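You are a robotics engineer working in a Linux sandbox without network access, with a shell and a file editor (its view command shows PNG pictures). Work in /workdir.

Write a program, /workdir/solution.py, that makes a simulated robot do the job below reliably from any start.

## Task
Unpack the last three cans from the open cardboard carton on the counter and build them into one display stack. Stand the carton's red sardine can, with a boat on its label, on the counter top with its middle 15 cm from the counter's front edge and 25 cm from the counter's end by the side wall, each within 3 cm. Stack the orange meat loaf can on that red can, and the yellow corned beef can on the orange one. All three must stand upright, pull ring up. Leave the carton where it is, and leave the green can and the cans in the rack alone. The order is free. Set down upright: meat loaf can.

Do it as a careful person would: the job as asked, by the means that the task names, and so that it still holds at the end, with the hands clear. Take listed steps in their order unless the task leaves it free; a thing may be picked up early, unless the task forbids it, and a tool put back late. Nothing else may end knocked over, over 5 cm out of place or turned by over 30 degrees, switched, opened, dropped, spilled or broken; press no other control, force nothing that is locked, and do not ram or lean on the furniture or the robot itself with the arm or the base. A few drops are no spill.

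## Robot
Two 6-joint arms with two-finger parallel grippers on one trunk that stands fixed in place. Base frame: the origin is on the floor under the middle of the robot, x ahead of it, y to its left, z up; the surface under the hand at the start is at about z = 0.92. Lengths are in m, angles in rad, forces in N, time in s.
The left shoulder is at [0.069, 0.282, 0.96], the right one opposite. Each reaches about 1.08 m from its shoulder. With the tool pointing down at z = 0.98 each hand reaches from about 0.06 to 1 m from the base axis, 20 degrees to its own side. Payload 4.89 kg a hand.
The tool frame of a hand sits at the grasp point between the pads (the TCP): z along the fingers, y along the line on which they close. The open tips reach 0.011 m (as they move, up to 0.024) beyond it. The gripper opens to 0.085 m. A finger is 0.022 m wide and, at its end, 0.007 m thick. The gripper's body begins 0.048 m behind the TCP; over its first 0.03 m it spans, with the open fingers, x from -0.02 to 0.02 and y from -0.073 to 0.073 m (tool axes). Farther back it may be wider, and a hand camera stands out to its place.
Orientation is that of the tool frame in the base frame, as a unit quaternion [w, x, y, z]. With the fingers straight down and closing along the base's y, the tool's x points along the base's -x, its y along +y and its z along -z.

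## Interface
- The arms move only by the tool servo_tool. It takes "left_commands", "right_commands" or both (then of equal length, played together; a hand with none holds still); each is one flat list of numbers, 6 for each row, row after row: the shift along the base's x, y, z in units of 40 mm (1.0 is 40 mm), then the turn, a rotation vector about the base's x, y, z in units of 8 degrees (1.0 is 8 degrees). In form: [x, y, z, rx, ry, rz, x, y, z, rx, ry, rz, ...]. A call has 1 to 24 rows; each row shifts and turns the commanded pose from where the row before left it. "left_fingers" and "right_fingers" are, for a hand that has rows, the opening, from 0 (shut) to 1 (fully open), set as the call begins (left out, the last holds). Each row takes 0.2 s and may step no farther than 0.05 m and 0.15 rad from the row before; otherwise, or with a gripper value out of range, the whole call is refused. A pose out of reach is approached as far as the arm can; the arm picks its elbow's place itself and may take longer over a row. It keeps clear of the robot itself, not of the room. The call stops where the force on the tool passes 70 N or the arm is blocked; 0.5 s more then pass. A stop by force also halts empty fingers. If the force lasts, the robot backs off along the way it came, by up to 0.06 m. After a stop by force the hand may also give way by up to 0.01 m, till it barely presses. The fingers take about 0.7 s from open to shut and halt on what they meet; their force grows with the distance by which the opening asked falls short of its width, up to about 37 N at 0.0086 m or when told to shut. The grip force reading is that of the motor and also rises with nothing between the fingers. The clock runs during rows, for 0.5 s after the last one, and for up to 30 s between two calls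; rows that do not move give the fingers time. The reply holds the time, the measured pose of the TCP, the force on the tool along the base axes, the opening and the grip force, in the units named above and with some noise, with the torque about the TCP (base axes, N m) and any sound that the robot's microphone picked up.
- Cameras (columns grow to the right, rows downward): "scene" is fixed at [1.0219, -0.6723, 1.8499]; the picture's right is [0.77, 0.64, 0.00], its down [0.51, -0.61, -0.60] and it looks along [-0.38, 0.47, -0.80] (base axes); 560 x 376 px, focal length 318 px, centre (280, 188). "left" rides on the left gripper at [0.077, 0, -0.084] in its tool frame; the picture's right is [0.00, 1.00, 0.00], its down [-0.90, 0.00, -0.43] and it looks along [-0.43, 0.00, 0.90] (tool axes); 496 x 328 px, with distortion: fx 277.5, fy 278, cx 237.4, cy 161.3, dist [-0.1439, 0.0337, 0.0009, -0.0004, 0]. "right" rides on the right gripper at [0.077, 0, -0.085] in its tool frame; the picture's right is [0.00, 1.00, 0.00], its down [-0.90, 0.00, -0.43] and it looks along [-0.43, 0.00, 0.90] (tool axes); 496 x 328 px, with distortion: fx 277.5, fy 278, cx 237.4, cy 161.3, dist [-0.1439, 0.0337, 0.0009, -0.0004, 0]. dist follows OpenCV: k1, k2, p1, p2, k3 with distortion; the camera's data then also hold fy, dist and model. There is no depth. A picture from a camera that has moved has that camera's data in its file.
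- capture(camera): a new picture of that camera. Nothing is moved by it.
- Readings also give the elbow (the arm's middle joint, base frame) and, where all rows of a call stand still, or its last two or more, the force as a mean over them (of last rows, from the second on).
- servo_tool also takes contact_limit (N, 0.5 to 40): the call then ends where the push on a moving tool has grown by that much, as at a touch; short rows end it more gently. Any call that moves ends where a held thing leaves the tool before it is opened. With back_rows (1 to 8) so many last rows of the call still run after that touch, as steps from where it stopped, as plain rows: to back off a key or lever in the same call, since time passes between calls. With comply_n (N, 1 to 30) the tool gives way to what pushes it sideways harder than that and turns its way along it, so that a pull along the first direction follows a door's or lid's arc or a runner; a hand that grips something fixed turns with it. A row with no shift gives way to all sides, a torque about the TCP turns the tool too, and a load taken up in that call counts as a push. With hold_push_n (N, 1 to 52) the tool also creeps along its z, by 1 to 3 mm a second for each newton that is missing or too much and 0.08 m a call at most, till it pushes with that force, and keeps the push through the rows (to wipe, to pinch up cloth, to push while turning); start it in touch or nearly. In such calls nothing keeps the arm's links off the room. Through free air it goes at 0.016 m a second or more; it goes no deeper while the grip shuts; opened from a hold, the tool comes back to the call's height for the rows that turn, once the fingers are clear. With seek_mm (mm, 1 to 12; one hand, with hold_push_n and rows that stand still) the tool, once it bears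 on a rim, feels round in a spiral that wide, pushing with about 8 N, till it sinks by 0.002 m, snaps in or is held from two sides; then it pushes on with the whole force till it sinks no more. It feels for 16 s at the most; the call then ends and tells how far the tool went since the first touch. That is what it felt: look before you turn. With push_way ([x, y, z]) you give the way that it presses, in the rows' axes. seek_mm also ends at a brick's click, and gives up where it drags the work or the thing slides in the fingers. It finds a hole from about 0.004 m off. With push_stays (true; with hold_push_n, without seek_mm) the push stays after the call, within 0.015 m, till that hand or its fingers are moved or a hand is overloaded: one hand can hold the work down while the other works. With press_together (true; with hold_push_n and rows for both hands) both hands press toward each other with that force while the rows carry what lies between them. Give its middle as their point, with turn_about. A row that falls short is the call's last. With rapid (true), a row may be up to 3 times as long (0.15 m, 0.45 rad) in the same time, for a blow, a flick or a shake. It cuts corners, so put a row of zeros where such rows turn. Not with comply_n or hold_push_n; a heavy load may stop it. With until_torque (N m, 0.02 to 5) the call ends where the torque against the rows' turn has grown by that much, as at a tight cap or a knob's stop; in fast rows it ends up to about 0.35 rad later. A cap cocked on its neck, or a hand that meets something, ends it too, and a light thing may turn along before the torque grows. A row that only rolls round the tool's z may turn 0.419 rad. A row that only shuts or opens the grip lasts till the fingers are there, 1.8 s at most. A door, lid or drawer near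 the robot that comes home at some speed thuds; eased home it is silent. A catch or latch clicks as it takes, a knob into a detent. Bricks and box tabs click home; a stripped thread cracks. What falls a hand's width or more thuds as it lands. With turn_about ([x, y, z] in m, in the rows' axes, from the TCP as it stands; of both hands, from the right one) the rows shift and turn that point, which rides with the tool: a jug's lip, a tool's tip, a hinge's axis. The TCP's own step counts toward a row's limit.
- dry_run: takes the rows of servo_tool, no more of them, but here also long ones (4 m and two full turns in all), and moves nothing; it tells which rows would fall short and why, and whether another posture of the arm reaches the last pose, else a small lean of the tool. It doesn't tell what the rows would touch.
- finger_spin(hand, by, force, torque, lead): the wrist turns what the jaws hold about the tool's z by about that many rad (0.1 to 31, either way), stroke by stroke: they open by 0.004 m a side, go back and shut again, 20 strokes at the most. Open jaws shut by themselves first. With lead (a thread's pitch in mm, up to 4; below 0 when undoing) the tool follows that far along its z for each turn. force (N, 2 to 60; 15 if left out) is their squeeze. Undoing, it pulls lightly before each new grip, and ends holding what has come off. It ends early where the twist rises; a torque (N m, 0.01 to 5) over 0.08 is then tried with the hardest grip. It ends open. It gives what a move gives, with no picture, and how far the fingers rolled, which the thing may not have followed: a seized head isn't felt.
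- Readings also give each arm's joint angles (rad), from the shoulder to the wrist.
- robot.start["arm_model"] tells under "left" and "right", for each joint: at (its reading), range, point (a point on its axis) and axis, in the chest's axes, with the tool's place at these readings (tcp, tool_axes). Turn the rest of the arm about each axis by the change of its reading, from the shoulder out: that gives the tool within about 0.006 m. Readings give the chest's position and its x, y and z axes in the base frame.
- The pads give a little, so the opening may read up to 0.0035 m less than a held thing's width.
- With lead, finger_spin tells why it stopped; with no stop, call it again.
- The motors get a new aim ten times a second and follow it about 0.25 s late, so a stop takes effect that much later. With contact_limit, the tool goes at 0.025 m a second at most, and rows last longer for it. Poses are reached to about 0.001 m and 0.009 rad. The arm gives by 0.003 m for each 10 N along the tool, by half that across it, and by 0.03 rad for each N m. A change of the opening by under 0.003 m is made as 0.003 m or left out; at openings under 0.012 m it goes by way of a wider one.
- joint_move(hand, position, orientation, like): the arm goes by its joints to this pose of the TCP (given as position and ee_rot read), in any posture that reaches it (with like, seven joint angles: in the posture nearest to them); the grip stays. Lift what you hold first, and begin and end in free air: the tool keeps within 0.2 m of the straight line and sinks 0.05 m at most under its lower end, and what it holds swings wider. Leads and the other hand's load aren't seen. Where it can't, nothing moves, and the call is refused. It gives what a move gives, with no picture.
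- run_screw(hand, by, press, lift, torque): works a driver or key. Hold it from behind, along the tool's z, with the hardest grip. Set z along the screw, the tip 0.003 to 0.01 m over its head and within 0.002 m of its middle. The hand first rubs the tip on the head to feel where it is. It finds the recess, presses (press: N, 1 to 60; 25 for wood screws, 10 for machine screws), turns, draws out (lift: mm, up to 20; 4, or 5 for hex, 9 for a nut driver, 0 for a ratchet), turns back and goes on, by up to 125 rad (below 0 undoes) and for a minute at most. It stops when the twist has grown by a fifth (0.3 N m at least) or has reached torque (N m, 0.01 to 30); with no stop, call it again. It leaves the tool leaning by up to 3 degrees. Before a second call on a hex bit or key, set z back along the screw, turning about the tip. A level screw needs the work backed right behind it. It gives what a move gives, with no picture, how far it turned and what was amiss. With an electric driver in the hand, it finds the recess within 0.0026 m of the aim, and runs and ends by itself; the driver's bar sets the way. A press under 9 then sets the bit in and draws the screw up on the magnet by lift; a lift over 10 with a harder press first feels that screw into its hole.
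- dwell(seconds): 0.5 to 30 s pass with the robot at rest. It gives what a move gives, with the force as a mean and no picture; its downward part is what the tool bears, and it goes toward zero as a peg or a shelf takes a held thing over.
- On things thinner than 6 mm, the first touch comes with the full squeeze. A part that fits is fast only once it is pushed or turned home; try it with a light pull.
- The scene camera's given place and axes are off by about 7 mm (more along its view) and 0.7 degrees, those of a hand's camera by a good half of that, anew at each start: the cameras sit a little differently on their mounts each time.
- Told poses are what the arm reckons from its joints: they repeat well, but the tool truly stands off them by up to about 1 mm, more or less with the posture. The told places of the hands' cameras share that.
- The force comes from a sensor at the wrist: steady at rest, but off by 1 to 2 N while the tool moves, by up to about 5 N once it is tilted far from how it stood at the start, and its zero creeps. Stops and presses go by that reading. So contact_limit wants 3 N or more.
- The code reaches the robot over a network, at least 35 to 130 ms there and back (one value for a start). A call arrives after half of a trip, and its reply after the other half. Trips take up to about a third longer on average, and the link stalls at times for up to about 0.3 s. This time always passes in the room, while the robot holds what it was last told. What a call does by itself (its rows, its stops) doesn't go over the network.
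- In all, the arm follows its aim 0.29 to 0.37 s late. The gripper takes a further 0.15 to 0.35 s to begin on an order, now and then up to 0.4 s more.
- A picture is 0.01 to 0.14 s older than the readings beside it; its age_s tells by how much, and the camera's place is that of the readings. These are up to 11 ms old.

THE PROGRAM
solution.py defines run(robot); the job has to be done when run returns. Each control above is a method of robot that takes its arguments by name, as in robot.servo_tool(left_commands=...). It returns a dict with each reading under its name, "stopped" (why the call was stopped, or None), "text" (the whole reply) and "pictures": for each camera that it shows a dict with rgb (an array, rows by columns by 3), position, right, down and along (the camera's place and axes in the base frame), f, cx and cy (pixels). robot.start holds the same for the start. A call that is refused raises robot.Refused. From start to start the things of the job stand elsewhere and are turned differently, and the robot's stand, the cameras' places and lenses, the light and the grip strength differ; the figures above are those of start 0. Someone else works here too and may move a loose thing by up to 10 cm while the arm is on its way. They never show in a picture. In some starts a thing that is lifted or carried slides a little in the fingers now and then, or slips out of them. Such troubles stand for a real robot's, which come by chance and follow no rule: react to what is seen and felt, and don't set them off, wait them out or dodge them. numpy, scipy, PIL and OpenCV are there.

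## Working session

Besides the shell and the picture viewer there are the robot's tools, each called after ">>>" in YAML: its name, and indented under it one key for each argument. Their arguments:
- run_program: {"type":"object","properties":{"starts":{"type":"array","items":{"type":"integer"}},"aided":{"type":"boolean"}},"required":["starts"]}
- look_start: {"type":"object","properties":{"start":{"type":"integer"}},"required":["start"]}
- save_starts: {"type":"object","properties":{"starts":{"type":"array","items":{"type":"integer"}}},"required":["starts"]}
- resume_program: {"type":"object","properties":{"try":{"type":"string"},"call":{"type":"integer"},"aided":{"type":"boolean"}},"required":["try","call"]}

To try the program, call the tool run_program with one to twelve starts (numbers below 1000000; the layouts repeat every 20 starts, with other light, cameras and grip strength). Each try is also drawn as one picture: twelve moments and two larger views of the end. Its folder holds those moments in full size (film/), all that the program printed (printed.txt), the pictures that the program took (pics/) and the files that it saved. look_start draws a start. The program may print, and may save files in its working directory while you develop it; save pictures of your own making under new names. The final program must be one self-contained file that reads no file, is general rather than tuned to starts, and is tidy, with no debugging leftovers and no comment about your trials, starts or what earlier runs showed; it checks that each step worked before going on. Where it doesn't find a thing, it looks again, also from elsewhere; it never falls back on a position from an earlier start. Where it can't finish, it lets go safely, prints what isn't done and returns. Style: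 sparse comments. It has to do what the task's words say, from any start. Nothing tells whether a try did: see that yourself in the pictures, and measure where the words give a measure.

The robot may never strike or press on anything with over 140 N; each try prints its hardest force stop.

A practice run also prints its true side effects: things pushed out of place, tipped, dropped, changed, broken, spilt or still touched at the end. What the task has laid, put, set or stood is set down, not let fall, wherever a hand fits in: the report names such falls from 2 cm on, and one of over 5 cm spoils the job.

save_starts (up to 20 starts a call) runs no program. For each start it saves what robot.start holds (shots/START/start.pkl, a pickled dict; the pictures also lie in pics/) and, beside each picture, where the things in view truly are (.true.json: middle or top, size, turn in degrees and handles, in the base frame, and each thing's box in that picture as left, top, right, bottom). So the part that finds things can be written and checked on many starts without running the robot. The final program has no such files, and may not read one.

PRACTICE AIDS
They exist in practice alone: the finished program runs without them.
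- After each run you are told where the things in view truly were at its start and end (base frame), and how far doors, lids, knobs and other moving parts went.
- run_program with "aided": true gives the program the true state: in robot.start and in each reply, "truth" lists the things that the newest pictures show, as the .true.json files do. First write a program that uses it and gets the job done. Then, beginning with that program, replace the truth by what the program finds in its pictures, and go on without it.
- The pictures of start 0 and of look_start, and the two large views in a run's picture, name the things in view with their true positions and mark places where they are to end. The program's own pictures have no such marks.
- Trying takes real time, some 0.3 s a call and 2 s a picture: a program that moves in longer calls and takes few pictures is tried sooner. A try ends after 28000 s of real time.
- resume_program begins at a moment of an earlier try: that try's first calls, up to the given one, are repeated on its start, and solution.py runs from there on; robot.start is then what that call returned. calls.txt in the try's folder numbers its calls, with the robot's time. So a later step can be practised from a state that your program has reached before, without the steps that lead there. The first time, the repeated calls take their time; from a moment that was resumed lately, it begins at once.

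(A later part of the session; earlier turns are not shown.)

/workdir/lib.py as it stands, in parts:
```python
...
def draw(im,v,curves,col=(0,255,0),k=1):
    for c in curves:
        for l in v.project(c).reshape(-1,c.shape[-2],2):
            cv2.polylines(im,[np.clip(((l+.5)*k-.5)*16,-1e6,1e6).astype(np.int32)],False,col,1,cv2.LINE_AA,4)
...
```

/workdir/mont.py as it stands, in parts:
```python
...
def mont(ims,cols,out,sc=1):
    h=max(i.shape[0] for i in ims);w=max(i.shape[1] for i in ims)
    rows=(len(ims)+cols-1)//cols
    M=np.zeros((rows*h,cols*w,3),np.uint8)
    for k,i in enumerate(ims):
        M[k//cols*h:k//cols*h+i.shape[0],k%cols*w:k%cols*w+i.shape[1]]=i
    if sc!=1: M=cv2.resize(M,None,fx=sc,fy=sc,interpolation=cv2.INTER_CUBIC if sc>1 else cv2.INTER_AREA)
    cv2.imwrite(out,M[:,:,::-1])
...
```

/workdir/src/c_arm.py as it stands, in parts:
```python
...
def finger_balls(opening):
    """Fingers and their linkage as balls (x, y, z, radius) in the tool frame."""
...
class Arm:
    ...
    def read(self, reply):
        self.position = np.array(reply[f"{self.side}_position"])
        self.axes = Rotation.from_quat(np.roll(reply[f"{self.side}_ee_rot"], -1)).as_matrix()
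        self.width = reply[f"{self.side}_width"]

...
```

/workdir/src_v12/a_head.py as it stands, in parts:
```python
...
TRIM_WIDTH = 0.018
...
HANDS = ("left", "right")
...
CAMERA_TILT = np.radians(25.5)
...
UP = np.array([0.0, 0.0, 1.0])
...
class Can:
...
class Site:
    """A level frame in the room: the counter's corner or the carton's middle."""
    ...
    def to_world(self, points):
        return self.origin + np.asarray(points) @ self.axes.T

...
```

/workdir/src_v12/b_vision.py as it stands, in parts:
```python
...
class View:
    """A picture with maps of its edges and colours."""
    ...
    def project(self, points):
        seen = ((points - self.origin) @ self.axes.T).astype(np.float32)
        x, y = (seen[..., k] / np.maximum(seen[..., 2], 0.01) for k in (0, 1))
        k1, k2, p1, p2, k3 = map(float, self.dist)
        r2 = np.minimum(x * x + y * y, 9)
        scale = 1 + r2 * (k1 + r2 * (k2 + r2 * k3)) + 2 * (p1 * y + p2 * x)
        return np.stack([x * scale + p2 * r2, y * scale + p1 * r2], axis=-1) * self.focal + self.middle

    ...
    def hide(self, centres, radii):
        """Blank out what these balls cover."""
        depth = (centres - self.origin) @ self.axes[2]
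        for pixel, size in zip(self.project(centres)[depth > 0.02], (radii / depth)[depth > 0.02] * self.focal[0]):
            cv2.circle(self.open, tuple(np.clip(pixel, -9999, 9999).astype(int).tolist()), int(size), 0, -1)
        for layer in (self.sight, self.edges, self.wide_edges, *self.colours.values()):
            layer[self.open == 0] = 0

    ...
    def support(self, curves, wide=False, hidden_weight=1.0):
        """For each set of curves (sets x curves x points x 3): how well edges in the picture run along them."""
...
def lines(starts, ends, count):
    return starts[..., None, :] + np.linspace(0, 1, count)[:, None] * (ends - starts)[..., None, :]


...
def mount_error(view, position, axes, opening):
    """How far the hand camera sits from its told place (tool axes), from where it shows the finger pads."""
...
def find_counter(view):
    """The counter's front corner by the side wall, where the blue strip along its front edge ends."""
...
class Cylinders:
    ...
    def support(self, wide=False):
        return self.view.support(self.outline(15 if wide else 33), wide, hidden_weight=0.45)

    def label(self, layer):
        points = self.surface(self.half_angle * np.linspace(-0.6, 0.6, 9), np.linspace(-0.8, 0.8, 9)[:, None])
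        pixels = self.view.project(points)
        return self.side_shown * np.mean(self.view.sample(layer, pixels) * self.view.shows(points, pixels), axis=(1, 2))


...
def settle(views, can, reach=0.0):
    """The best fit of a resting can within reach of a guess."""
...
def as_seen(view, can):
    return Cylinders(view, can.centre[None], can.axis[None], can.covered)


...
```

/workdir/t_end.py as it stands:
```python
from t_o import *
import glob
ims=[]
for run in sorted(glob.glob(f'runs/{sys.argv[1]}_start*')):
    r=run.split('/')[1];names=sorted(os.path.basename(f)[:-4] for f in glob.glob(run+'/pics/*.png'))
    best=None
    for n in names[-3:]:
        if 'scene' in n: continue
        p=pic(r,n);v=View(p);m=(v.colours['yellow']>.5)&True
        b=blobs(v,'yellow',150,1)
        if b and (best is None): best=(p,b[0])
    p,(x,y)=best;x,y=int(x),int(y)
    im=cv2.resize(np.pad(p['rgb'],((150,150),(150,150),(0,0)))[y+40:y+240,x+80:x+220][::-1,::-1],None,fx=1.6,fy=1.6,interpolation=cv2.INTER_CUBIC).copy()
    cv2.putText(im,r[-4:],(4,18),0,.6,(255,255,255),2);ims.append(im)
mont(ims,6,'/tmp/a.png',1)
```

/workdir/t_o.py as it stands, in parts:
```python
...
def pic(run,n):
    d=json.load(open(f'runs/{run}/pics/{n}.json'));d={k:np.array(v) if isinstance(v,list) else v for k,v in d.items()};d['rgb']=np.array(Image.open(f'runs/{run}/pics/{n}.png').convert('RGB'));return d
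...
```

View /tmp/a.png

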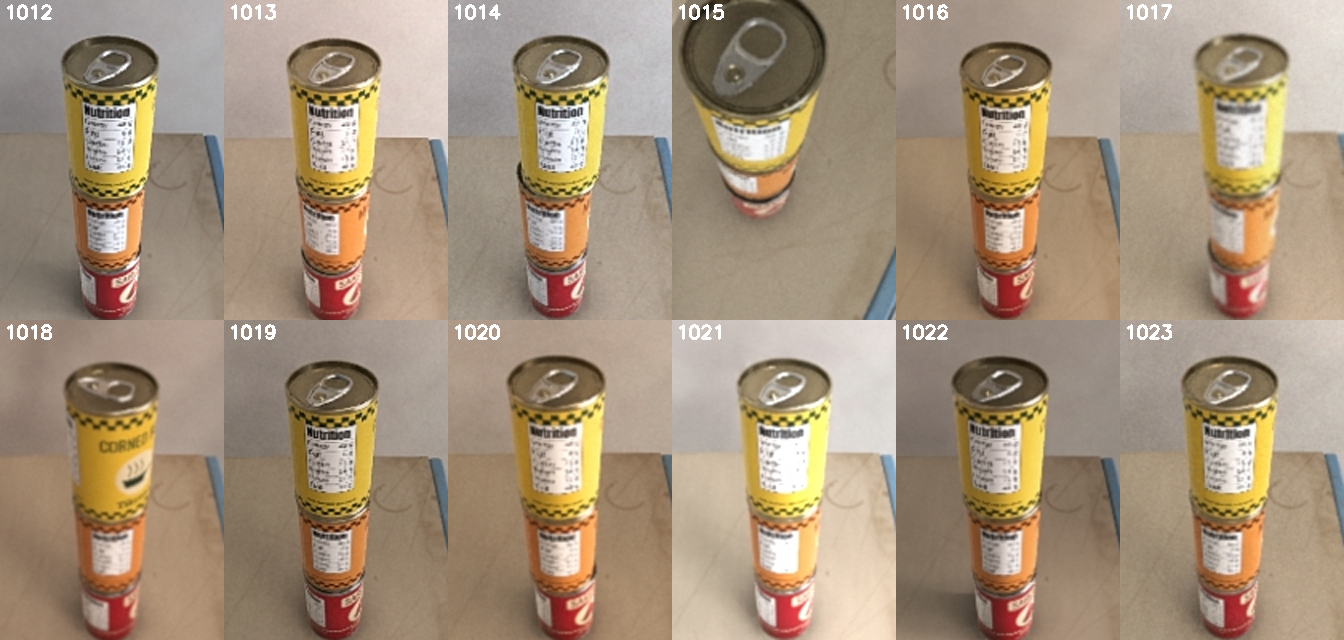

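View /workdir/runs/024_start1015/film.png

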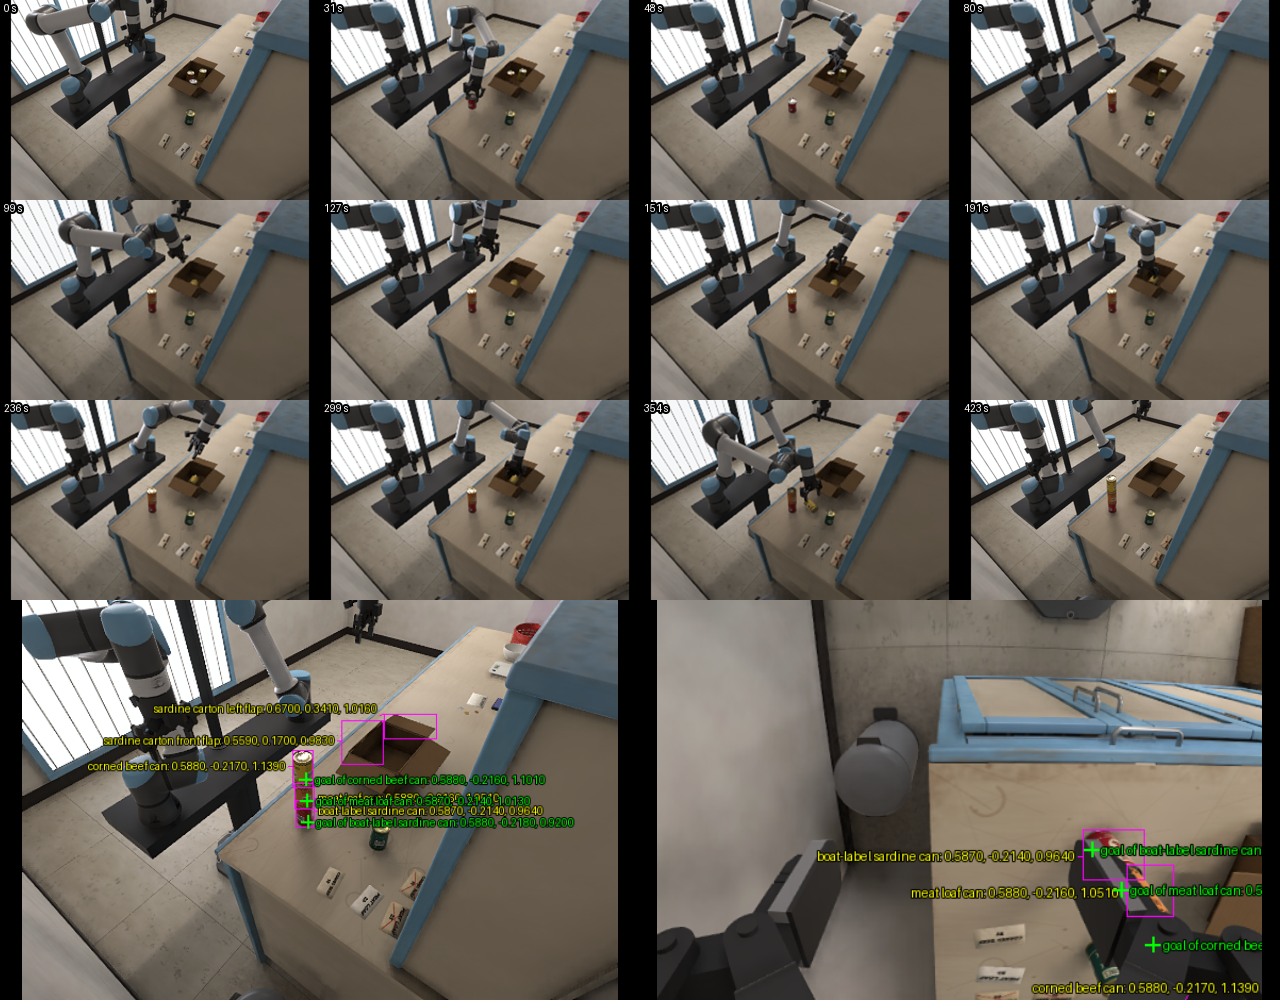

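>>> run_program:
  starts: [2024,2025,2026,2027,2028,2029,2030,2031,2032,2033,2034,2035]

```text
start 2024: the program ran to its end; ended at 129 s after 58 calls; force stops 0; side effects: none; picture: runs/025_start2024/film.png
truly, at the start (base frame, m): boat-label sardine can middle [0.65, 0.137, 0.968], turned -90.0 degrees; counter top top [0.67, 0.2, 0.92], turned -90.0 degrees; meat loaf can middle [0.59, 0.212, 0.968], turned -90.0 degrees; corned beef can middle [0.65, 0.287, 0.968], turned -90.0 degrees; sardine carton left flap middle [0.62, 0.382, 1.017], turned to 186.0 degrees (shut 0.0, open 194.0); sardine carton front flap middle [0.508, 0.212, 0.983], turned to 248.0 degrees (shut 0.0, open 252.0); sardine carton right flap middle [0.62, 0.041, 1.017], turned to 186.0 degrees (shut 0.0, open 194.0); sardine carton middle [0.62, 0.212, 0.97], turned -90.0 degrees; sardine carton back flap middle [0.76, 0.212, 1.016], turned to 192.1 degrees (shut 0.0, open 196.0); cloth drawer middle [0.548, -0.091, 0.848], slid to 0.0 (shut 0.0, open 0.28); card drawer middle [0.548, 0.482, 0.848], slid to 0.0 (shut 0.0, open 0.28)
truly, at the end (base frame, m): boat-label sardine can middle [0.538, -0.167, 0.964], turned -110.0 degrees; counter top top [0.67, 0.2, 0.92], turned -90.0 degrees; meat loaf can middle [0.539, -0.17, 1.051], turned -80.0 degrees; corned beef can middle [0.54, -0.168, 1.139], turned -60.0 degrees; sardine carton left flap middle [0.62, 0.382, 1.017], turned to 186.0 degrees (shut 0.0, open 194.0); sardine carton front flap middle [0.509, 0.212, 0.983], turned to 248.0 degrees (shut 0.0, open 252.0); sardine carton middle [0.62, 0.212, 0.97], turned -90.0 degrees
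truly, parts that move: sardine carton left flap turns from 0 (shut) to 194 (open) degrees: 186 at the start, 186 to 186 on the way, 186 at the end; sardine carton front flap turns from 0 (shut) to 252 (open) degrees: 248 at the start, 248 to 248 on the way, 248 at the end; sardine carton right flap turns from 0 (shut) to 194 (open) degrees: 186 at the start, 186 to 186 on the way, 186 at the end; sardine carton back flap turns from 0 (shut) to 196 (open) degrees: 192.1 at the start, 192.1 to 192.1 on the way, 192.1 at the end; cloth drawer slides from 0 (shut) to 280 (open) mm: 0 at the start, 0 to 0 on the way, 0 at the end; card drawer slides from 0 (shut) to 280 (open) mm: 0 at the start, 0 to 0 on the way, 0 at the end
The three cans are stacked.

start 2025: the program ran to its end; ended at 122 s after 56 calls; force stops 0; side effects: none; picture: runs/025_start2025/film.png
truly, at the start (base frame, m): boat-label sardine can middle [0.71, 0.025, 0.968], turned -90.0 degrees; counter top top [0.72, 0.1, 0.92], turned -90.0 degrees; meat loaf can middle [0.65, 0.1, 0.968], turned -90.0 degrees; corned beef can middle [0.71, 0.175, 0.968], turned -90.0 degrees; sardine carton front flap middle [0.568, 0.1, 0.983], turned to 248.0 degrees (shut 0.0, open 252.0); sardine carton right flap middle [0.68, -0.071, 1.017], turned to 186.0 degrees (shut 0.0, open 194.0); sardine carton left flap middle [0.68, 0.27, 1.017], turned to 186.0 degrees (shut 0.0, open 194.0); cloth drawer middle [0.598, -0.191, 0.848], slid to 0.0 (shut 0.0, open 0.28)
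truly, at the end (base frame, m): boat-label sardine can middle [0.588, -0.267, 0.964], turned -118.0 degrees; counter top top [0.72, 0.1, 0.92], turned -90.0 degrees; meat loaf can middle [0.587, -0.267, 1.051], turned -87.0 degrees; corned beef can middle [0.587, -0.268, 1.139], turned -60.0 degrees; sardine carton left flap middle [0.68, 0.27, 1.017], turned to 186.0 degrees (shut 0.0, open 194.0)
truly, parts that move: sardine carton front flap turns from 0 (shut) to 252 (open) degrees: 248 at the start, 248 to 248 on the way, 248 at the end; sardine carton right flap turns from 0 (shut) to 194 (open) degrees: 186 at the start, 186 to 186 on the way, 186 at the end; sardine carton left flap turns from 0 (shut) to 194 (open) degrees: 186 at the start, 186 to 186 on the way, 186 at the end; cloth drawer slides from 0 (shut) to 280 (open) mm: 0 at the start, 0 to 0 on the way, 0 at the end; sardine carton back flap turns from 0 (shut) to 196 (open) degrees: 192.1 at the start, 192.1 to 192.1 on the way, 192.1 at the end; card drawer slides from 0 (shut) to 280 (open) mm: 0 at the start, 0 to 0 on the way, 0 at the end
The three cans are stacked.

start 2026: the program ran to its end; ended at 164 s after 75 calls; force stops 0; side effects: none; picture: runs/025_start2026/film.png
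truly, at the start (base frame, m): boat-label sardine can middle [0.7, 0.094, 0.968], turned -90.0 degrees; counter top top [0.72, 0.15, 0.92], turned -90.0 degrees; meat loaf can middle [0.64, 0.169, 0.968], turned -90.0 degrees; corned beef can middle [0.7, 0.244, 0.968], turned -90.0 degrees; sardine carton right flap middle [0.67, -0.002, 1.017], turned to 186.0 degrees (shut 0.0, open 194.0); sardine carton front flap middle [0.558, 0.169, 0.983], turned to 248.0 degrees (shut 0.0, open 252.0); sardine carton left flap middle [0.67, 0.339, 1.017], turned to 186.0 degrees (shut 0.0, open 194.0); cloth drawer middle [0.598, -0.141, 0.848], slid to 0.0 (shut 0.0, open 0.28); sardine carton middle [0.67, 0.169, 0.97], turned -90.0 degrees; fish-label sardine can middle [0.82, -0.161, 0.964], turned -90.0 degrees
truly, at the end (base frame, m): boat-label sardine can middle [0.591, -0.224, 0.964], turned -108.0 degrees; counter top top [0.72, 0.15, 0.92], turned -90.0 degrees; meat loaf can middle [0.591, -0.224, 1.051], turned -90.0 degrees; corned beef can middle [0.591, -0.223, 1.139], turned -63.0 degrees; sardine carton left flap middle [0.67, 0.339, 1.017], turned to 186.0 degrees (shut 0.0, open 194.0); sardine carton front flap middle [0.559, 0.169, 0.983], turned to 248.0 degrees (shut 0.0, open 252.0)
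truly, parts that move: sardine carton right flap turns from 0 (shut) to 194 (open) degrees: 186 at the start, 186 to 186 on the way, 186 at the end; sardine carton front flap turns from 0 (shut) to 252 (open) degrees: 248 at the start, 248 to 248 on the way, 248 at the end; sardine carton left flap turns from 0 (shut) to 194 (open) degrees: 186 at the start, 186 to 186 on the way, 186 at the end; cloth drawer slides from 0 (shut) to 280 (open) mm: 0 at the start, 0 to 0 on the way, 0 at the end; sardine carton back flap turns from 0 (shut) to 196 (open) degrees: 192.1 at the start, 192.1 to 192.1 on the way, 192.1 at the end; card drawer slides from 0 (shut) to 280 (open) mm: 0 at the start, 0 to 0 on the way, 0 at the end
Setback: stopped in row 11 (left hand): the held thing left the tool.
The three cans are stacked.

start 2027: the program ran to its end; ended at 218 s after 101 calls; force stops 0; side effects: none; picture: runs/025_start2027/film.png
truly, at the start (base frame, m): boat-label sardine can middle [0.75, 0.097, 0.968], turned -90.0 degrees; counter top top [0.77, 0.15, 0.92], turned -90.0 degrees; meat loaf can middle [0.69, 0.172, 0.968], turned -90.0 degrees; corned beef can middle [0.75, 0.247, 0.968], turned -90.0 degrees; sardine carton front flap middle [0.608, 0.172, 0.983], turned to 248.0 degrees (shut 0.0, open 252.0); sardine carton left flap middle [0.72, 0.343, 1.017], turned to 186.0 degrees (shut 0.0, open 194.0); sardine carton right flap middle [0.72, 0.001, 1.017], turned to 186.0 degrees (shut 0.0, open 194.0); sardine carton middle [0.72, 0.172, 0.97], turned -90.0 degrees; cloth drawer middle [0.648, -0.141, 0.848], slid to 0.0 (shut 0.0, open 0.28); card drawer middle [0.648, 0.432, 0.848], slid to 0.0 (shut 0.0, open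 0.28)
truly, at the end (base frame, m): boat-label sardine can middle [0.639, -0.216, 0.964], turned 90.0 degrees; counter top top [0.77, 0.15, 0.92], turned -90.0 degrees; meat loaf can middle [0.638, -0.215, 1.051], turned -35.0 degrees; corned beef can middle [0.637, -0.215, 1.139], turned -53.0 degrees; sardine carton left flap middle [0.72, 0.343, 1.017], turned to 186.0 degrees (shut 0.0, open 194.0); sardine carton front flap middle [0.608, 0.172, 0.983], turned to 248.0 degrees (shut 0.0, open 252.0)
truly, parts that move: sardine carton front flap turns from 0 (shut) to 252 (open) degrees: 248 at the start, 248 to 248 on the way, 248 at the end; sardine carton left flap turns from 0 (shut) to 194 (open) degrees: 186 at the start, 186 to 186 on the way, 186 at the end; sardine carton right flap turns from 0 (shut) to 194 (open) degrees: 186 at the start, 186 to 186 on the way, 186 at the end; cloth drawer slides from 0 (shut) to 280 (open) mm: 0 at the start, 0 to 0 on the way, 0 at the end; card drawer slides from 0 (shut) to 280 (open) mm: 0 at the start, 0 to 0 on the way, 0 at the end; sardine carton back flap turns from 0 (shut) to 196 (open) degrees: 192.1 at the start, 192.1 to 192.1 on the way, 192.1 at the end
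Setback: stopped in row 16 (left hand): the held thing left the tool.
Setback: stopped in row 16 (left hand): the held thing left the tool.
The three cans are stacked.

start 2028: the program ran to its end; ended at 119 s after 56 calls; force stops 0; side effects: none; picture: runs/025_start2028/film.png
truly, at the start (base frame, m): boat-label sardine can middle [0.7, 0.09, 0.968], turned -90.0 degrees; meat loaf can middle [0.64, 0.165, 0.968], turned -90.0 degrees; corned beef can middle [0.7, 0.24, 0.968], turned -90.0 degrees; sardine carton front flap middle [0.558, 0.165, 0.983], turned to 248.0 degrees (shut 0.0, open 252.0); sardine carton left flap middle [0.67, 0.335, 1.017], turned to 186.0 degrees (shut 0.0, open 194.0); sardine carton middle [0.67, 0.165, 0.97], turned -90.0 degrees; sardine carton right flap middle [0.67, -0.006, 1.017], turned to 186.0 degrees (shut 0.0, open 194.0); sardine carton back flap middle [0.81, 0.165, 1.016], turned to 192.1 degrees (shut 0.0, open 196.0); card drawer middle [0.598, 0.432, 0.848], slid to 0.0 (shut 0.0, open 0.28)
truly, at the end (base frame, m): boat-label sardine can middle [0.587, -0.222, 0.964], turned -120.0 degrees; meat loaf can middle [0.588, -0.224, 1.051], turned -60.0 degrees; corned beef can middle [0.586, -0.223, 1.139], turned -60.0 degrees; sardine carton left flap middle [0.67, 0.335, 1.017], turned to 186.0 degrees (shut 0.0, open 194.0); sardine carton front flap middle [0.559, 0.165, 0.983], turned to 248.0 degrees (shut 0.0, open 252.0)
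truly, parts that move: sardine carton front flap turns from 0 (shut) to 252 (open) degrees: 248 at the start, 248 to 248 on the way, 248 at the end; sardine carton left flap turns from 0 (shut) to 194 (open) degrees: 186 at the start, 186 to 186 on the way, 186 at the end; sardine carton right flap turns from 0 (shut) to 194 (open) degrees: 186 at the start, 186 to 186 on the way, 186 at the end; sardine carton back flap turns from 0 (shut) to 196 (open) degrees: 192.1 at the start, 192.1 to 192.1 on the way, 192.1 at the end; card drawer slides from 0 (shut) to 280 (open) mm: 0 at the start, 0 to 0 on the way, 0 at the end; cloth drawer slides from 0 (shut) to 280 (open) mm: 0 at the start, 0 to 0 on the way, 0 at the end
The three cans are stacked.

start 2029: the program ran to its end; ended at 233 s after 101 calls; force stops 0; side effects: none; picture: runs/025_start2029/film.png
truly, at the start (base frame, m): boat-label sardine can middle [0.71, 0.125, 0.968], turned -90.0 degrees; counter top top [0.72, 0.2, 0.92], turned -90.0 degrees; meat loaf can middle [0.65, 0.2, 0.968], turned -90.0 degrees; corned beef can middle [0.71, 0.275, 0.968], turned -90.0 degrees; sardine carton front flap middle [0.568, 0.2, 0.983], turned to 248.0 degrees (shut 0.0, open 252.0); sardine carton right flap middle [0.68, 0.029, 1.017], turned to 186.0 degrees (shut 0.0, open 194.0); sardine carton left flap middle [0.68, 0.37, 1.017], turned to 186.0 degrees (shut 0.0, open 194.0)
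truly, at the end (base frame, m): boat-label sardine can middle [0.585, -0.168, 0.964], turned -102.0 degrees; counter top top [0.72, 0.2, 0.92], turned -90.0 degrees; meat loaf can middle [0.587, -0.17, 1.051], turned -50.0 degrees; corned beef can middle [0.587, -0.172, 1.139], turned -90.0 degrees; sardine carton left flap middle [0.68, 0.37, 1.017], turned to 186.1 degrees (shut 0.0, open 194.0); sardine carton front flap middle [0.569, 0.2, 0.983], turned to 248.0 degrees (shut 0.0, open 252.0)
truly, parts that move: sardine carton front flap turns from 0 (shut) to 252 (open) degrees: 248 at the start, 248 to 248 on the way, 248 at the end; sardine carton right flap turns from 0 (shut) to 194 (open) degrees: 186 at the start, 186 to 186.1 on the way, 186.1 at the end; sardine carton left flap turns from 0 (shut) to 194 (open) degrees: 186 at the start, 186 to 186.1 on the way, 186.1 at the end; sardine carton back flap turns from 0 (shut) to 196 (open) degrees: 192.1 at the start, 192.1 to 192.1 on the way, 192.1 at the end; card drawer slides from 0 (shut) to 280 (open) mm: 0 at the start, 0 to 0 on the way, 0 at the end; cloth drawer slides from 0 (shut) to 280 (open) mm: 0 at the start, 0 to 0 on the way, 0 at the end
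Setback: stopped in row 12 (left hand): the held thing left the tool.
Setback: stopped in row 5 (right hand): the held thing left the tool.
The three cans are stacked.

start 2030: the program ran to its end; ended at 130 s after 59 calls; force stops 0; side effects: none; picture: runs/025_start2030/film.png
truly, at the start (base frame, m): boat-label sardine can middle [0.65, 0.043, 0.968], turned -90.0 degrees; counter top top [0.67, 0.1, 0.92], turned -90.0 degrees; meat loaf can middle [0.59, 0.118, 0.968], turned -90.0 degrees; corned beef can middle [0.65, 0.193, 0.968], turned -90.0 degrees; sardine carton right flap middle [0.62, -0.053, 1.017], turned to 186.0 degrees (shut 0.0, open 194.0); sardine carton front flap middle [0.508, 0.118, 0.983], turned to 248.0 degrees (shut 0.0, open 252.0); sardine carton left flap middle [0.62, 0.289, 1.017], turned to 186.0 degrees (shut 0.0, open 194.0); cloth drawer middle [0.548, -0.191, 0.848], slid to 0.0 (shut 0.0, open 0.28); sardine carton middle [0.62, 0.118, 0.97], turned -90.0 degrees; fish-label sardine can middle [0.77, -0.212, 0.964], turned -90.0 degrees; sardine carton back flap middle [0.76, 0.118, 1.016], turned to 192.1 degrees (shut 0.0, open 196.0)
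truly, at the end (base frame, m): boat-label sardine can middle [0.535, -0.267, 0.964], turned -90.0 degrees; counter top top [0.67, 0.1, 0.92], turned -90.0 degrees; meat loaf can middle [0.535, -0.269, 1.051], turned -88.0 degrees; corned beef can middle [0.535, -0.269, 1.139], turned -60.0 degrees; sardine carton left flap middle [0.62, 0.289, 1.017], turned to 186.0 degrees (shut 0.0, open 194.0); sardine carton front flap middle [0.508, 0.118, 0.983], turned to 248.0 degrees (shut 0.0, open 252.0); card drawer middle [0.548, 0.382, 0.848], slid to 0.0 (shut 0.0, open 0.28)
truly, parts that move: sardine carton right flap turns from 0 (shut) to 194 (open) degrees: 186 at the start, 186 to 186 on the way, 186 at the end; sardine carton front flap turns from 0 (shut) to 252 (open) degrees: 248 at the start, 248 to 248 on the way, 248 at the end; sardine carton left flap turns from 0 (shut) to 194 (open) degrees: 186 at the start, 186 to 186 on the way, 186 at the end; cloth drawer slides from 0 (shut) to 280 (open) mm: 0 at the start, 0 to 0 on the way, 0 at the end; sardine carton back flap turns from 0 (shut) to 196 (open) degrees: 192.1 at the start, 192.1 to 192.1 on the way, 192.1 at the end; card drawer slides from 0 (shut) to 280 (open) mm: 0 at the start, 0 to 0 on the way, 0 at the end
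The three cans are stacked.

start 2031: the program ran to its end; ended at 120 s after 56 calls; force stops 0; side effects: none; picture: runs/025_start2031/film.png
truly, at the start (base frame, m): boat-label sardine can middle [0.65, 0.096, 0.968], turned -90.0 degrees; counter top top [0.67, 0.15, 0.92], turned -90.0 degrees; meat loaf can middle [0.59, 0.171, 0.968], turned -90.0 degrees; corned beef can middle [0.65, 0.246, 0.968], turned -90.0 degrees; sardine carton front flap middle [0.508, 0.171, 0.983], turned to 248.0 degrees (shut 0.0, open 252.0); sardine carton left flap middle [0.62, 0.342, 1.017], turned to 186.0 degrees (shut 0.0, open 194.0); sardine carton right flap middle [0.62, 0.0, 1.017], turned to 186.0 degrees (shut 0.0, open 194.0); sardine carton middle [0.62, 0.171, 0.97], turned -90.0 degrees; sardine carton back flap middle [0.76, 0.171, 1.016], turned to 192.1 degrees (shut 0.0, open 196.0); cloth drawer middle [0.548, -0.141, 0.848], slid to 0.0 (shut 0.0, open 0.28)
truly, at the end (base frame, m): boat-label sardine can middle [0.534, -0.216, 0.964], turned -110.0 degrees; counter top top [0.67, 0.15, 0.92], turned -90.0 degrees; meat loaf can middle [0.536, -0.217, 1.051], turned -80.0 degrees; corned beef can middle [0.537, -0.217, 1.139], turned -60.0 degrees; sardine carton left flap middle [0.62, 0.341, 1.017], turned to 186.0 degrees (shut 0.0, open 194.0); sardine carton front flap middle [0.509, 0.171, 0.983], turned to 248.0 degrees (shut 0.0, open 252.0)
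truly, parts that move: sardine carton front flap turns from 0 (shut) to 252 (open) degrees: 248 at the start, 248 to 248 on the way, 248 at the end; sardine carton left flap turns from 0 (shut) to 194 (open) degrees: 186 at the start, 186 to 186 on the way, 186 at the end; sardine carton right flap turns from 0 (shut) to 194 (open) degrees: 186 at the start, 186 to 186 on the way, 186 at the end; sardine carton back flap turns from 0 (shut) to 196 (open) degrees: 192.1 at the start, 192.1 to 192.1 on the way, 192.1 at the end; cloth drawer slides from 0 (shut) to 280 (open) mm: 0 at the start, 0 to 0 on the way, 0 at the end; card drawer slides from 0 (shut) to 280 (open) mm: 0 at the start, 0 to 0 on the way, 0 at the end
The three cans are stacked.

start 2032: the program ran to its end; ended at 122 s after 56 calls; force stops 0; side effects: none; picture: runs/025_start2032/film.png
truly, at the start (base frame, m): boat-label sardine can middle [0.7, 0.098, 0.968], turned -90.0 degrees; meat loaf can middle [0.64, 0.173, 0.968], turned -90.0 degrees; corned beef can middle [0.7, 0.248, 0.968], turned -90.0 degrees; sardine carton front flap middle [0.558, 0.173, 0.983], turned to 248.0 degrees (shut 0.0, open 252.0); sardine carton left flap middle [0.67, 0.343, 1.017], turned to 186.0 degrees (shut 0.0, open 194.0); sardine carton right flap middle [0.67, 0.002, 1.017], turned to 186.0 degrees (shut 0.0, open 194.0); sardine carton middle [0.67, 0.173, 0.97], turned -90.0 degrees
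truly, at the end (base frame, m): boat-label sardine can middle [0.592, -0.216, 0.964], turned -120.0 degrees; counter top top [0.72, 0.15, 0.92], turned -90.0 degrees; meat loaf can middle [0.592, -0.218, 1.051], turned -61.0 degrees; corned beef can middle [0.594, -0.218, 1.139], turned -60.0 degrees; sardine carton left flap middle [0.67, 0.343, 1.017], turned to 186.0 degrees (shut 0.0, open 194.0); sardine carton front flap middle [0.559, 0.173, 0.983], turned to 248.0 degrees (shut 0.0, open 252.0)
truly, parts that move: sardine carton front flap turns from 0 (shut) to 252 (open) degrees: 248 at the start, 248 to 248 on the way, 248 at the end; sardine carton left flap turns from 0 (shut) to 194 (open) degrees: 186 at the start, 186 to 186 on the way, 186 at the end; sardine carton right flap turns from 0 (shut) to 194 (open) degrees: 186 at the start, 186 to 186 on the way, 186 at the end; sardine carton back flap turns from 0 (shut) to 196 (open) degrees: 192.1 at the start, 192.1 to 192.1 on the way, 192.1 at the end; card drawer slides from 0 (shut) to 280 (open) mm: 0 at the start, 0 to 0 on the way, 0 at the end; cloth drawer slides from 0 (shut) to 280 (open) mm: 0 at the start, 0 to 0 on the way, 0 at the end
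The three cans are stacked.

start 2033: the program ran to its end; ended at 853 s after 356 calls; force stops 0; side effects: none; picture: runs/025_start2033/film.png
truly, at the start (base frame, m): boat-label sardine can middle [0.7, 0.037, 0.968], turned -90.0 degrees; counter top top [0.72, 0.1, 0.92], turned -90.0 degrees; meat loaf can middle [0.64, 0.112, 0.968], turned -90.0 degrees; corned beef can middle [0.7, 0.187, 0.968], turned -90.0 degrees; sardine carton left flap middle [0.67, 0.283, 1.017], turned to 186.0 degrees (shut 0.0, open 194.0); sardine carton front flap middle [0.558, 0.112, 0.983], turned to 248.0 degrees (shut 0.0, open 252.0); sardine carton middle [0.67, 0.112, 0.97], turned -90.0 degrees; sardine carton right flap middle [0.67, -0.059, 1.017], turned to 186.0 degrees (shut 0.0, open 194.0); sardine carton back flap middle [0.81, 0.112, 1.016], turned to 192.1 degrees (shut 0.0, open 196.0); card drawer middle [0.598, 0.382, 0.848], slid to 0.0 (shut 0.0, open 0.28)
truly, at the end (base frame, m): boat-label sardine can middle [0.585, -0.25, 0.964], turned -118.0 degrees; counter top top [0.72, 0.1, 0.92], turned -90.0 degrees; meat loaf can middle [0.585, -0.252, 1.051], turned -34.0 degrees; corned beef can middle [0.586, -0.251, 1.139], turned -67.0 degrees; sardine carton left flap middle [0.672, 0.282, 1.017], turned to 186.1 degrees (shut 0.0, open 194.0)
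truly, parts that move: sardine carton left flap turns from 0 (shut) to 194 (open) degrees: 186 at the start, 186 to 186.1 on the way, 186.1 at the end; sardine carton front flap turns from 0 (shut) to 252 (open) degrees: 248 at the start, 248 to 248 on the way, 248 at the end; sardine carton right flap turns from 0 (shut) to 194 (open) degrees: 186 at the start, 182.6 to 186 on the way, 182.6 at the end; sardine carton back flap turns from 0 (shut) to 196 (open) degrees: 192.1 at the start, 192.1 to 192.2 on the way, 192.2 at the end; card drawer slides from 0 (shut) to 280 (open) mm: 0 at the start, 0 to 0 on the way, 0 at the end; cloth drawer slides from 0 (shut) to 280 (open) mm: 0 at the start, 0 to 0 on the way, 0 at the end; ink pad lid turns from 0 (shut) to 170 (open) degrees: 170 at the start, 170 to 170 on the way, 170 at the end; cash box key turns from 0 (shut) to 90 (open) degrees: 0 at the start, 0 to 0 on the way, 0 at the end
Setback: stopped in row 13 (right hand): the held thing left the tool.
Setback: stopped in row 6 (left hand): the held thing left the tool.
Setback: stopped in row 6 (left hand): the held thing left the tool.
Setback: stopped in row 8 (left hand): the held thing left the tool.
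The three cans are stacked.

start 2034: the program ran to its end; ended at 125 s after 56 calls; force stops 0; side effects: none; picture: runs/025_start2034/film.png
truly, at the start (base frame, m): boat-label sardine can middle [0.7, 0.142, 0.968], turned -90.0 degrees; counter top top [0.72, 0.2, 0.92], turned -90.0 degrees; meat loaf can middle [0.64, 0.217, 0.968], turned -90.0 degrees; corned beef can middle [0.7, 0.292, 0.968], turned -90.0 degrees; sardine carton front flap middle [0.558, 0.217, 0.983], turned to 248.0 degrees (shut 0.0, open 252.0); sardine carton right flap middle [0.67, 0.046, 1.017], turned to 186.0 degrees (shut 0.0, open 194.0); sardine carton left flap middle [0.67, 0.387, 1.017], turned to 186.0 degrees (shut 0.0, open 194.0)
truly, at the end (base frame, m): boat-label sardine can middle [0.586, -0.168, 0.964], turned -109.0 degrees; counter top top [0.72, 0.2, 0.92], turned -90.0 degrees; meat loaf can middle [0.586, -0.169, 1.051], turned -90.0 degrees; corned beef can middle [0.585, -0.167, 1.139], turned -140.0 degrees; sardine carton left flap middle [0.67, 0.387, 1.017], turned to 186.0 degrees (shut 0.0, open 194.0); sardine carton front flap middle [0.558, 0.217, 0.983], turned to 248.0 degrees (shut 0.0, open 252.0)
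truly, parts that move: sardine carton front flap turns from 0 (shut) to 252 (open) degrees: 248 at the start, 248 to 248 on the way, 248 at the end; sardine carton right flap turns from 0 (shut) to 194 (open) degrees: 186 at the start, 186 to 186 on the way, 186 at the end; sardine carton left flap turns from 0 (shut) to 194 (open) degrees: 186 at the start, 186 to 186 on the way, 186 at the end; sardine carton back flap turns from 0 (shut) to 196 (open) degrees: 192.1 at the start, 192.1 to 192.1 on the way, 192.1 at the end; card drawer slides from 0 (shut) to 280 (open) mm: 0 at the start, 0 to 0 on the way, 0 at the end; cloth drawer slides from 0 (shut) to 280 (open) mm: 0 at the start, 0 to 0 on the way, 0 at the end
The three cans are stacked.

start 2035: the program ran to its end; ended at 172 s after 76 calls; force stops 0; side effects: none; picture: runs/025_start2035/film.png
truly, at the start (base frame, m): boat-label sardine can middle [0.7, 0.096, 0.968], turned -90.0 degrees; meat loaf can middle [0.64, 0.171, 0.968], turned -90.0 degrees; corned beef can middle [0.7, 0.246, 0.968], turned -90.0 degrees; sardine carton left flap middle [0.67, 0.341, 1.017], turned to 186.0 degrees (shut 0.0, open 194.0); sardine carton front flap middle [0.558, 0.171, 0.983], turned to 248.0 degrees (shut 0.0, open 252.0); sardine carton right flap middle [0.67, 0.0, 1.017], turned to 186.0 degrees (shut 0.0, open 194.0); sardine carton middle [0.67, 0.171, 0.97], turned -90.0 degrees; cloth drawer middle [0.598, -0.141, 0.848], slid to 0.0 (shut 0.0, open 0.28)
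truly, at the end (base frame, m): boat-label sardine can middle [0.587, -0.223, 0.964], turned -119.0 degrees; counter top top [0.72, 0.15, 0.92], turned -90.0 degrees; meat loaf can middle [0.587, -0.225, 1.051], turned -62.0 degrees; corned beef can middle [0.587, -0.224, 1.139], turned -69.0 degrees; sardine carton left flap middle [0.67, 0.341, 1.017], turned to 186.1 degrees (shut 0.0, open 194.0); sardine carton front flap middle [0.559, 0.171, 0.983], turned to 248.0 degrees (shut 0.0, open 252.0)
truly, parts that move: sardine carton left flap turns from 0 (shut) to 194 (open) degrees: 186 at the start, 186 to 186.1 on the way, 186.1 at the end; sardine carton front flap turns from 0 (shut) to 252 (open) degrees: 248 at the start, 248 to 248 on the way, 248 at the end; sardine carton right flap turns from 0 (shut) to 194 (open) degrees: 186 at the start, 186 to 186.1 on the way, 186.1 at the end; cloth drawer slides from 0 (shut) to 280 (open) mm: 0 at the start, 0 to 0 on the way, 0 at the end; sardine carton back flap turns from 0 (shut) to 196 (open) degrees: 192.1 at the start, 192.1 to 192.1 on the way, 192.1 at the end; card drawer slides from 0 (shut) to 280 (open) mm: 0 at the start, 0 to 0 on the way, 0 at the end
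Setback: stopped in row 6 (right hand): the held thing left the tool.
The three cans are stacked.
```

```bash
cd /workdir && python3 t_end.py 025 && cp /tmp/a.png /tmp/b.png; cat > t_seq.py <<'E'
from t_o import *
import glob
r=sys.argv[1];names=sorted(os.path.basename(f)[:-4] for f in glob.glob(f'runs/{r}/pics/*.png'))
a,b,st=map(int,sys.argv[2:5]);ims=[];print(len(names),names[:4],names[-1])
for n in [n for n in names if 'scene' not in n][a:b:st]:
    p=pic(r,n);im=p['rgb'].copy();cv2.putText(im,n,(5,30),0,1.1,(255,255,0),2);ims.append(im)
mont(ims,int(sys.argv[5]),'/tmp/a.png',1500/496/int(sys.argv[5]))
E
python3 t_seq.py 025_start2033 0 1000 4 9
```

```text
105 ['000_left', '000_right', '000_scene', '004_left'] 406_right
```

View /tmp/b.png

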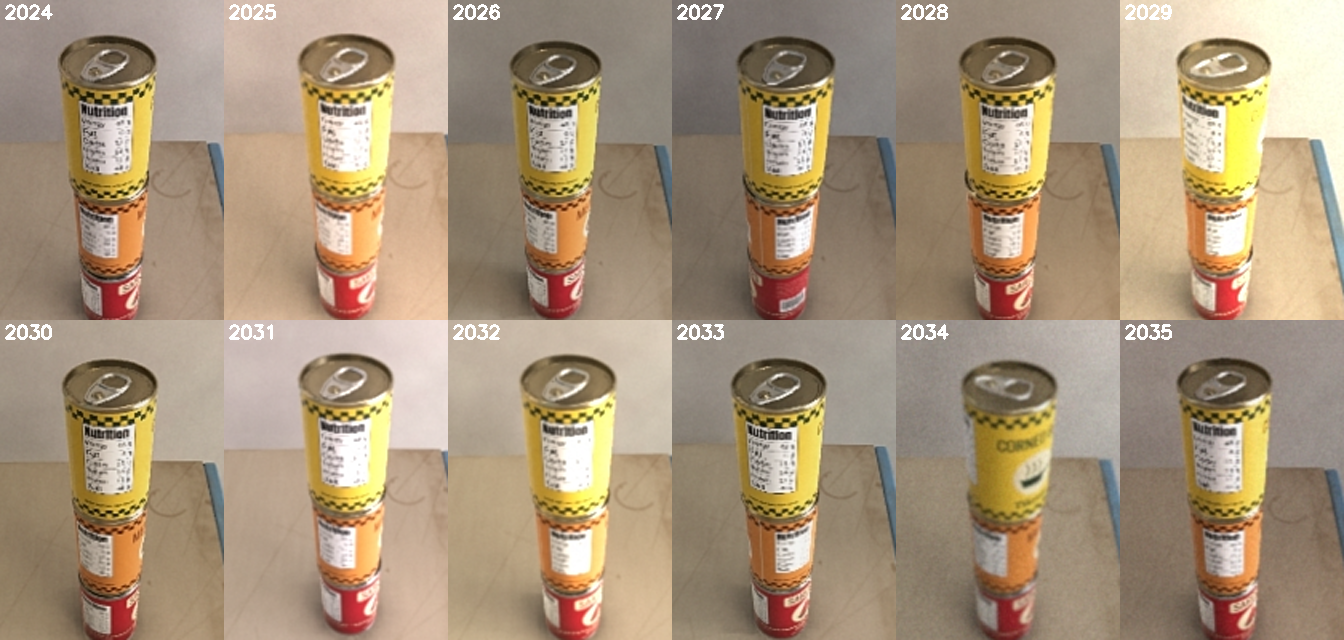

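View /workdir/runs/025_start2033/film.png

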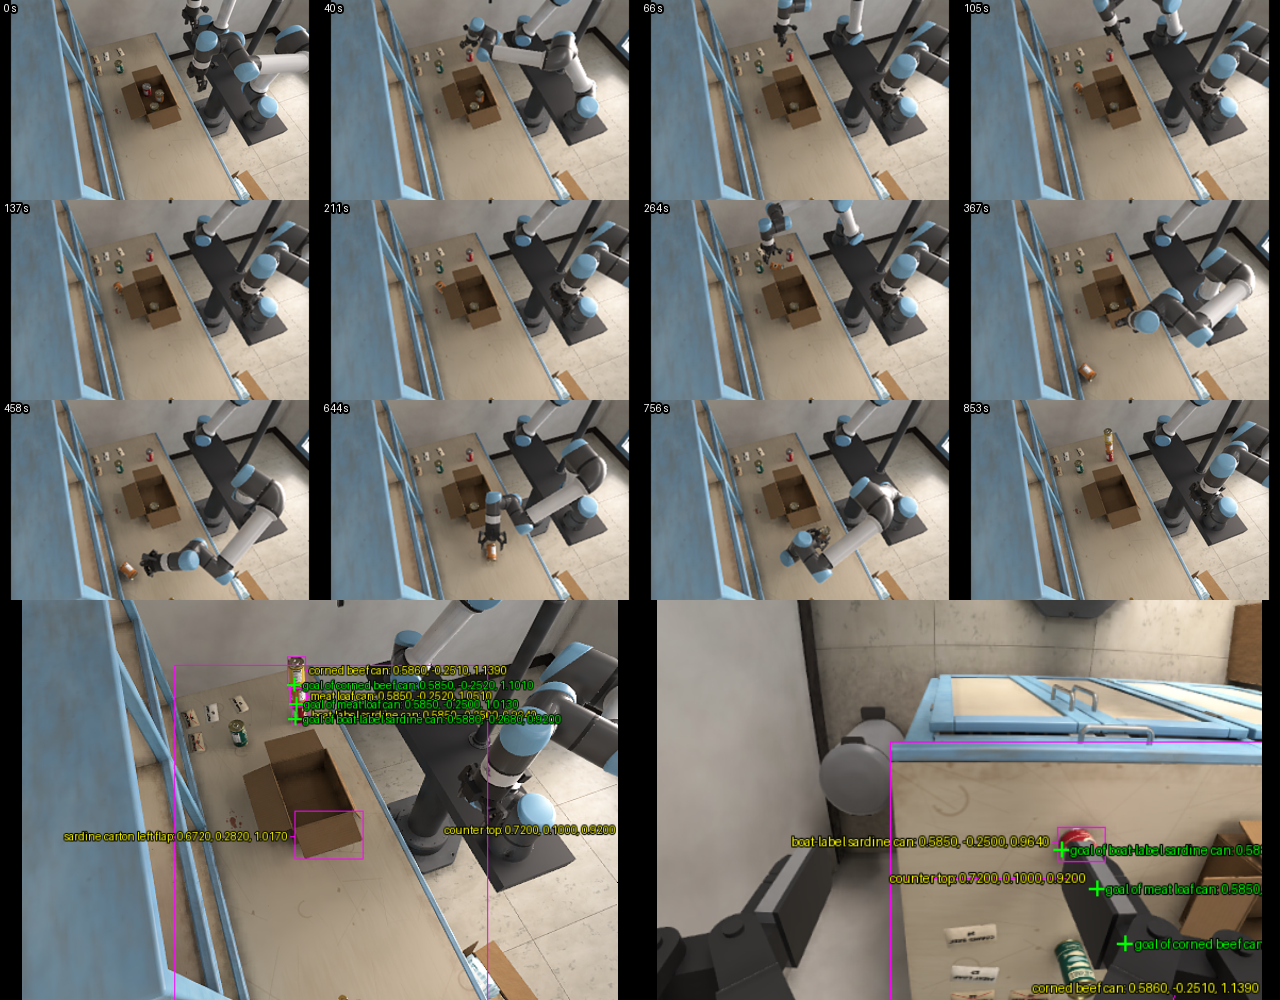

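```bash
cd /workdir && cat runs/025_start2033/pics/000_right.json | head -c 700; echo; cat t_site.py; cat > t_goal.py <<'E'
from t_o import *
import glob
def toolpose(p):
    C=np.array([p['right'],p['down'],p['along']]).T
    T=np.array([[0,1,0],[-np.cos(CAMERA_TILT),0,-np.sin(CAMERA_TILT)],[-np.sin(CAMERA_TILT),0,np.cos(CAMERA_TILT)]]).T
    A=C@T.T;return p['position']-A@np.array([.077,0,-.0845]),A
r=sys.argv[1];names=sorted(os.path.basename(f)[:-4] for f in glob.glob(f'runs/{r}/pics/*.png'));M={}
for h in HANDS:
    p=pic(r,'000_'+h);P,A=toolpose(p);M[h],q=mount_error(View(p),P,A,.085);print(h,M[h],q)
k=0
for n in names:
    if 'scene' in n: continue
    h=n[4:];p=pic(r,n);P,A=toolpose(p);v=View(p,A@M[h]);b=finger_balls(.085);v.hide(P+b[:,:3]@A.T,b[:,3])
    out=''
    if h=='right' and k<6:
        s,q=find_counter(v)
        if q>1: out+=' goal %s q%.2f yaw %.1f P%s'%(s.to_world([.15,.25,0])[:2],q,np.degrees(s.yaw),P.round(2));k+=1
    c=Can(np.array([float(sys.argv[2]),float(sys.argv[3]),.96375]),UP)
    if as_seen(v,c).label(v.open)[0]>.1 and int(n[:3])<140:
        c=settle([v],c,.02)
        if support(v,c)>.5: out+=' red %s %.2f'%(c.centre[:2],support(v,c))
    if out: print(n,out)
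E
python3 t_goal.py 025_start2033 .586 -.258
```

```text
{"position": [0.2976, -0.1013, 1.3507], "right": [-0.0002, 1.0, 0.0001], "down": [0.9028, 0.0002, 0.4302], "along": [0.4302, 0.0001, -0.9028], "f": 277.5, "cx": 237.4, "cy": 161.3, "fy": 278.0, "dist": [-0.1439, 0.0337, 0.0009, -0.0004, 0], "model": "radial", "age_s": 0.101}
from lib import *
import json
ims=[]
for n in range(19):
    d=pickle.load(open(f'shots/{n}/start.pkl','rb'))
    import glob
    T={}
    for f in glob.glob(f'shots/{n}/pics/*.true.json'):
        j=json.load(open(f));j=j if isinstance(j,list) else j.get('things',j)
        for t in j: T[t['name']]=t
    if 'counter top' not in T: T['counter top']={'top':[T['sardine carton']['centre'][0]+.05,round((T['sardine carton']['centre'][1]-.01)/.05)*.05]}
    room=true_room(T);V={}
    for h in HANDS:
        s=dict(cam=h,read=d,pic=d['pictures'][h]);e,q=mount_error(View(s['pic']),*tool(s));V[h]=mkview(s,e)
    t0=time.time();c,qc=find_counter(V['right']);c2,qc2=find_counter(V['left']);t1=time.time();b,q=find_carton(V['left']);b2,q2=find_carton(V['right']);t2=time.time()
    f=lambda a,b: None if a is None else (np.r_[(a.origin-b.origin)[:2]*1000,np.degrees(a.yaw)]).round(1)
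    print(n,f(c,room.counter),round(qc,2),'L',round(qc2,2),f(b,room.carton),round(q,2))
    if qc<1.3: ims.append(d['pictures']['right']['rgb'])
D=data.load();cal=pickle.load(open('cal.pkl','rb'))
for r,S in D.items():
    if r<'006': continue
    s=S[2];v=mkview(s,cal[r,'left']);b,q=find_carton(v);print(r,f(b,true_room(s['T']).carton),round(q,2))
    im=s['pic']['rgb'].copy();draw(im,v,[b.to_world(carton_outline())]);ims.append(im)
mont(ims[:6],3,'/tmp/a.png')
left [-0.0018 -0.0043 -0.003 ] 0.7024040781462293
right [-0.0034  0.0004 -0.0052] 0.7234931676973264
000_right  goal [ 0.5847 -0.2512] q1.55 yaw 0.4 P[ 0.37 -0.1   1.27]
055_right  goal [ 0.5852 -0.2644] q1.80 yaw 0.1 P[ 0.65 -0.23  1.21]
057_right  goal [ 0.5905 -0.2588] q1.73 yaw 0.2 P[ 0.58 -0.13  1.25] red [ 0.586  -0.2488] 0.66
060_right  goal [ 0.585  -0.2638] q1.80 yaw 0.2 P[ 0.46 -0.25  1.25] red [ 0.5814 -0.2487] 0.69
063_right  red [ 0.5826 -0.2499] 0.59
066_right  red [ 0.586  -0.2511] 0.56
096_left  red [ 0.5846 -0.2485] 0.63
122_right  red [ 0.5821 -0.253 ] 0.55
129_right  red [ 0.5835 -0.2498] 0.59
206_right  goal [ 0.585  -0.2651] q1.78 yaw 0.1 P[ 0.56 -0.38  1.23]
242_right  goal [ 0.5852 -0.265 ] q1.78 yaw 0.1 P[ 0.56 -0.38  1.23]
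```

```bash
cd /workdir && cat > t_goal2.py <<'E'
from t_o import *
import glob
src=open('t_goal.py').read();exec(src[src.index('def toolpose'):src.index('r=sys')])
ims=[]
for r,n,ty in (('025_start2033','000_right',.1),('024_start1014','000_right',.2),('025_start2033','206_right',.1)):
    p=pic(r,'000_right');P,A=toolpose(p);M,q=mount_error(View(p),P,A,.085)
    p=pic(r,n);P,A=toolpose(p);v=View(p,A@M);b=finger_balls(.085);v.hide(P+b[:,:3]@A.T,b[:,3]);s,q=find_counter(v);print(s.origin,q,P)
    k=5;im=cv2.resize(p['rgb'],None,fx=k,fy=k,interpolation=cv2.INTER_CUBIC)
    o=lines(np.array([(TRIM_WIDTH,0,0),(0,0,0)]),np.array([(TRIM_WIDTH,.3,0),(.15,0,0)]),16)
    draw(im,v,[s.to_world(o)],(255,0,0),k);draw(im,v,[Site(np.array([.438,ty-.618,.92]),0).to_world(o)],(0,255,0),k)
    x,y=(v.project(s.origin[None])[0]*k).astype(int);ims.append(np.pad(im,((300,300),(300,300),(0,0)))[y+150:y+650,x+150:x+600])
mont(ims,3,'/tmp/a.png')
E
python3 t_goal2.py
```

```text
[ 0.4366 -0.5024  0.92  ] 1.5534633632092083 [ 0.3746 -0.1013  1.2662]
[ 0.4364 -0.4269  0.92  ] 1.6515520541749356 [ 0.3853 -0.0414  1.258 ]
[ 0.4354 -0.5153  0.92  ] 1.7766398735805158 [ 0.5622 -0.3804  1.2324]
```

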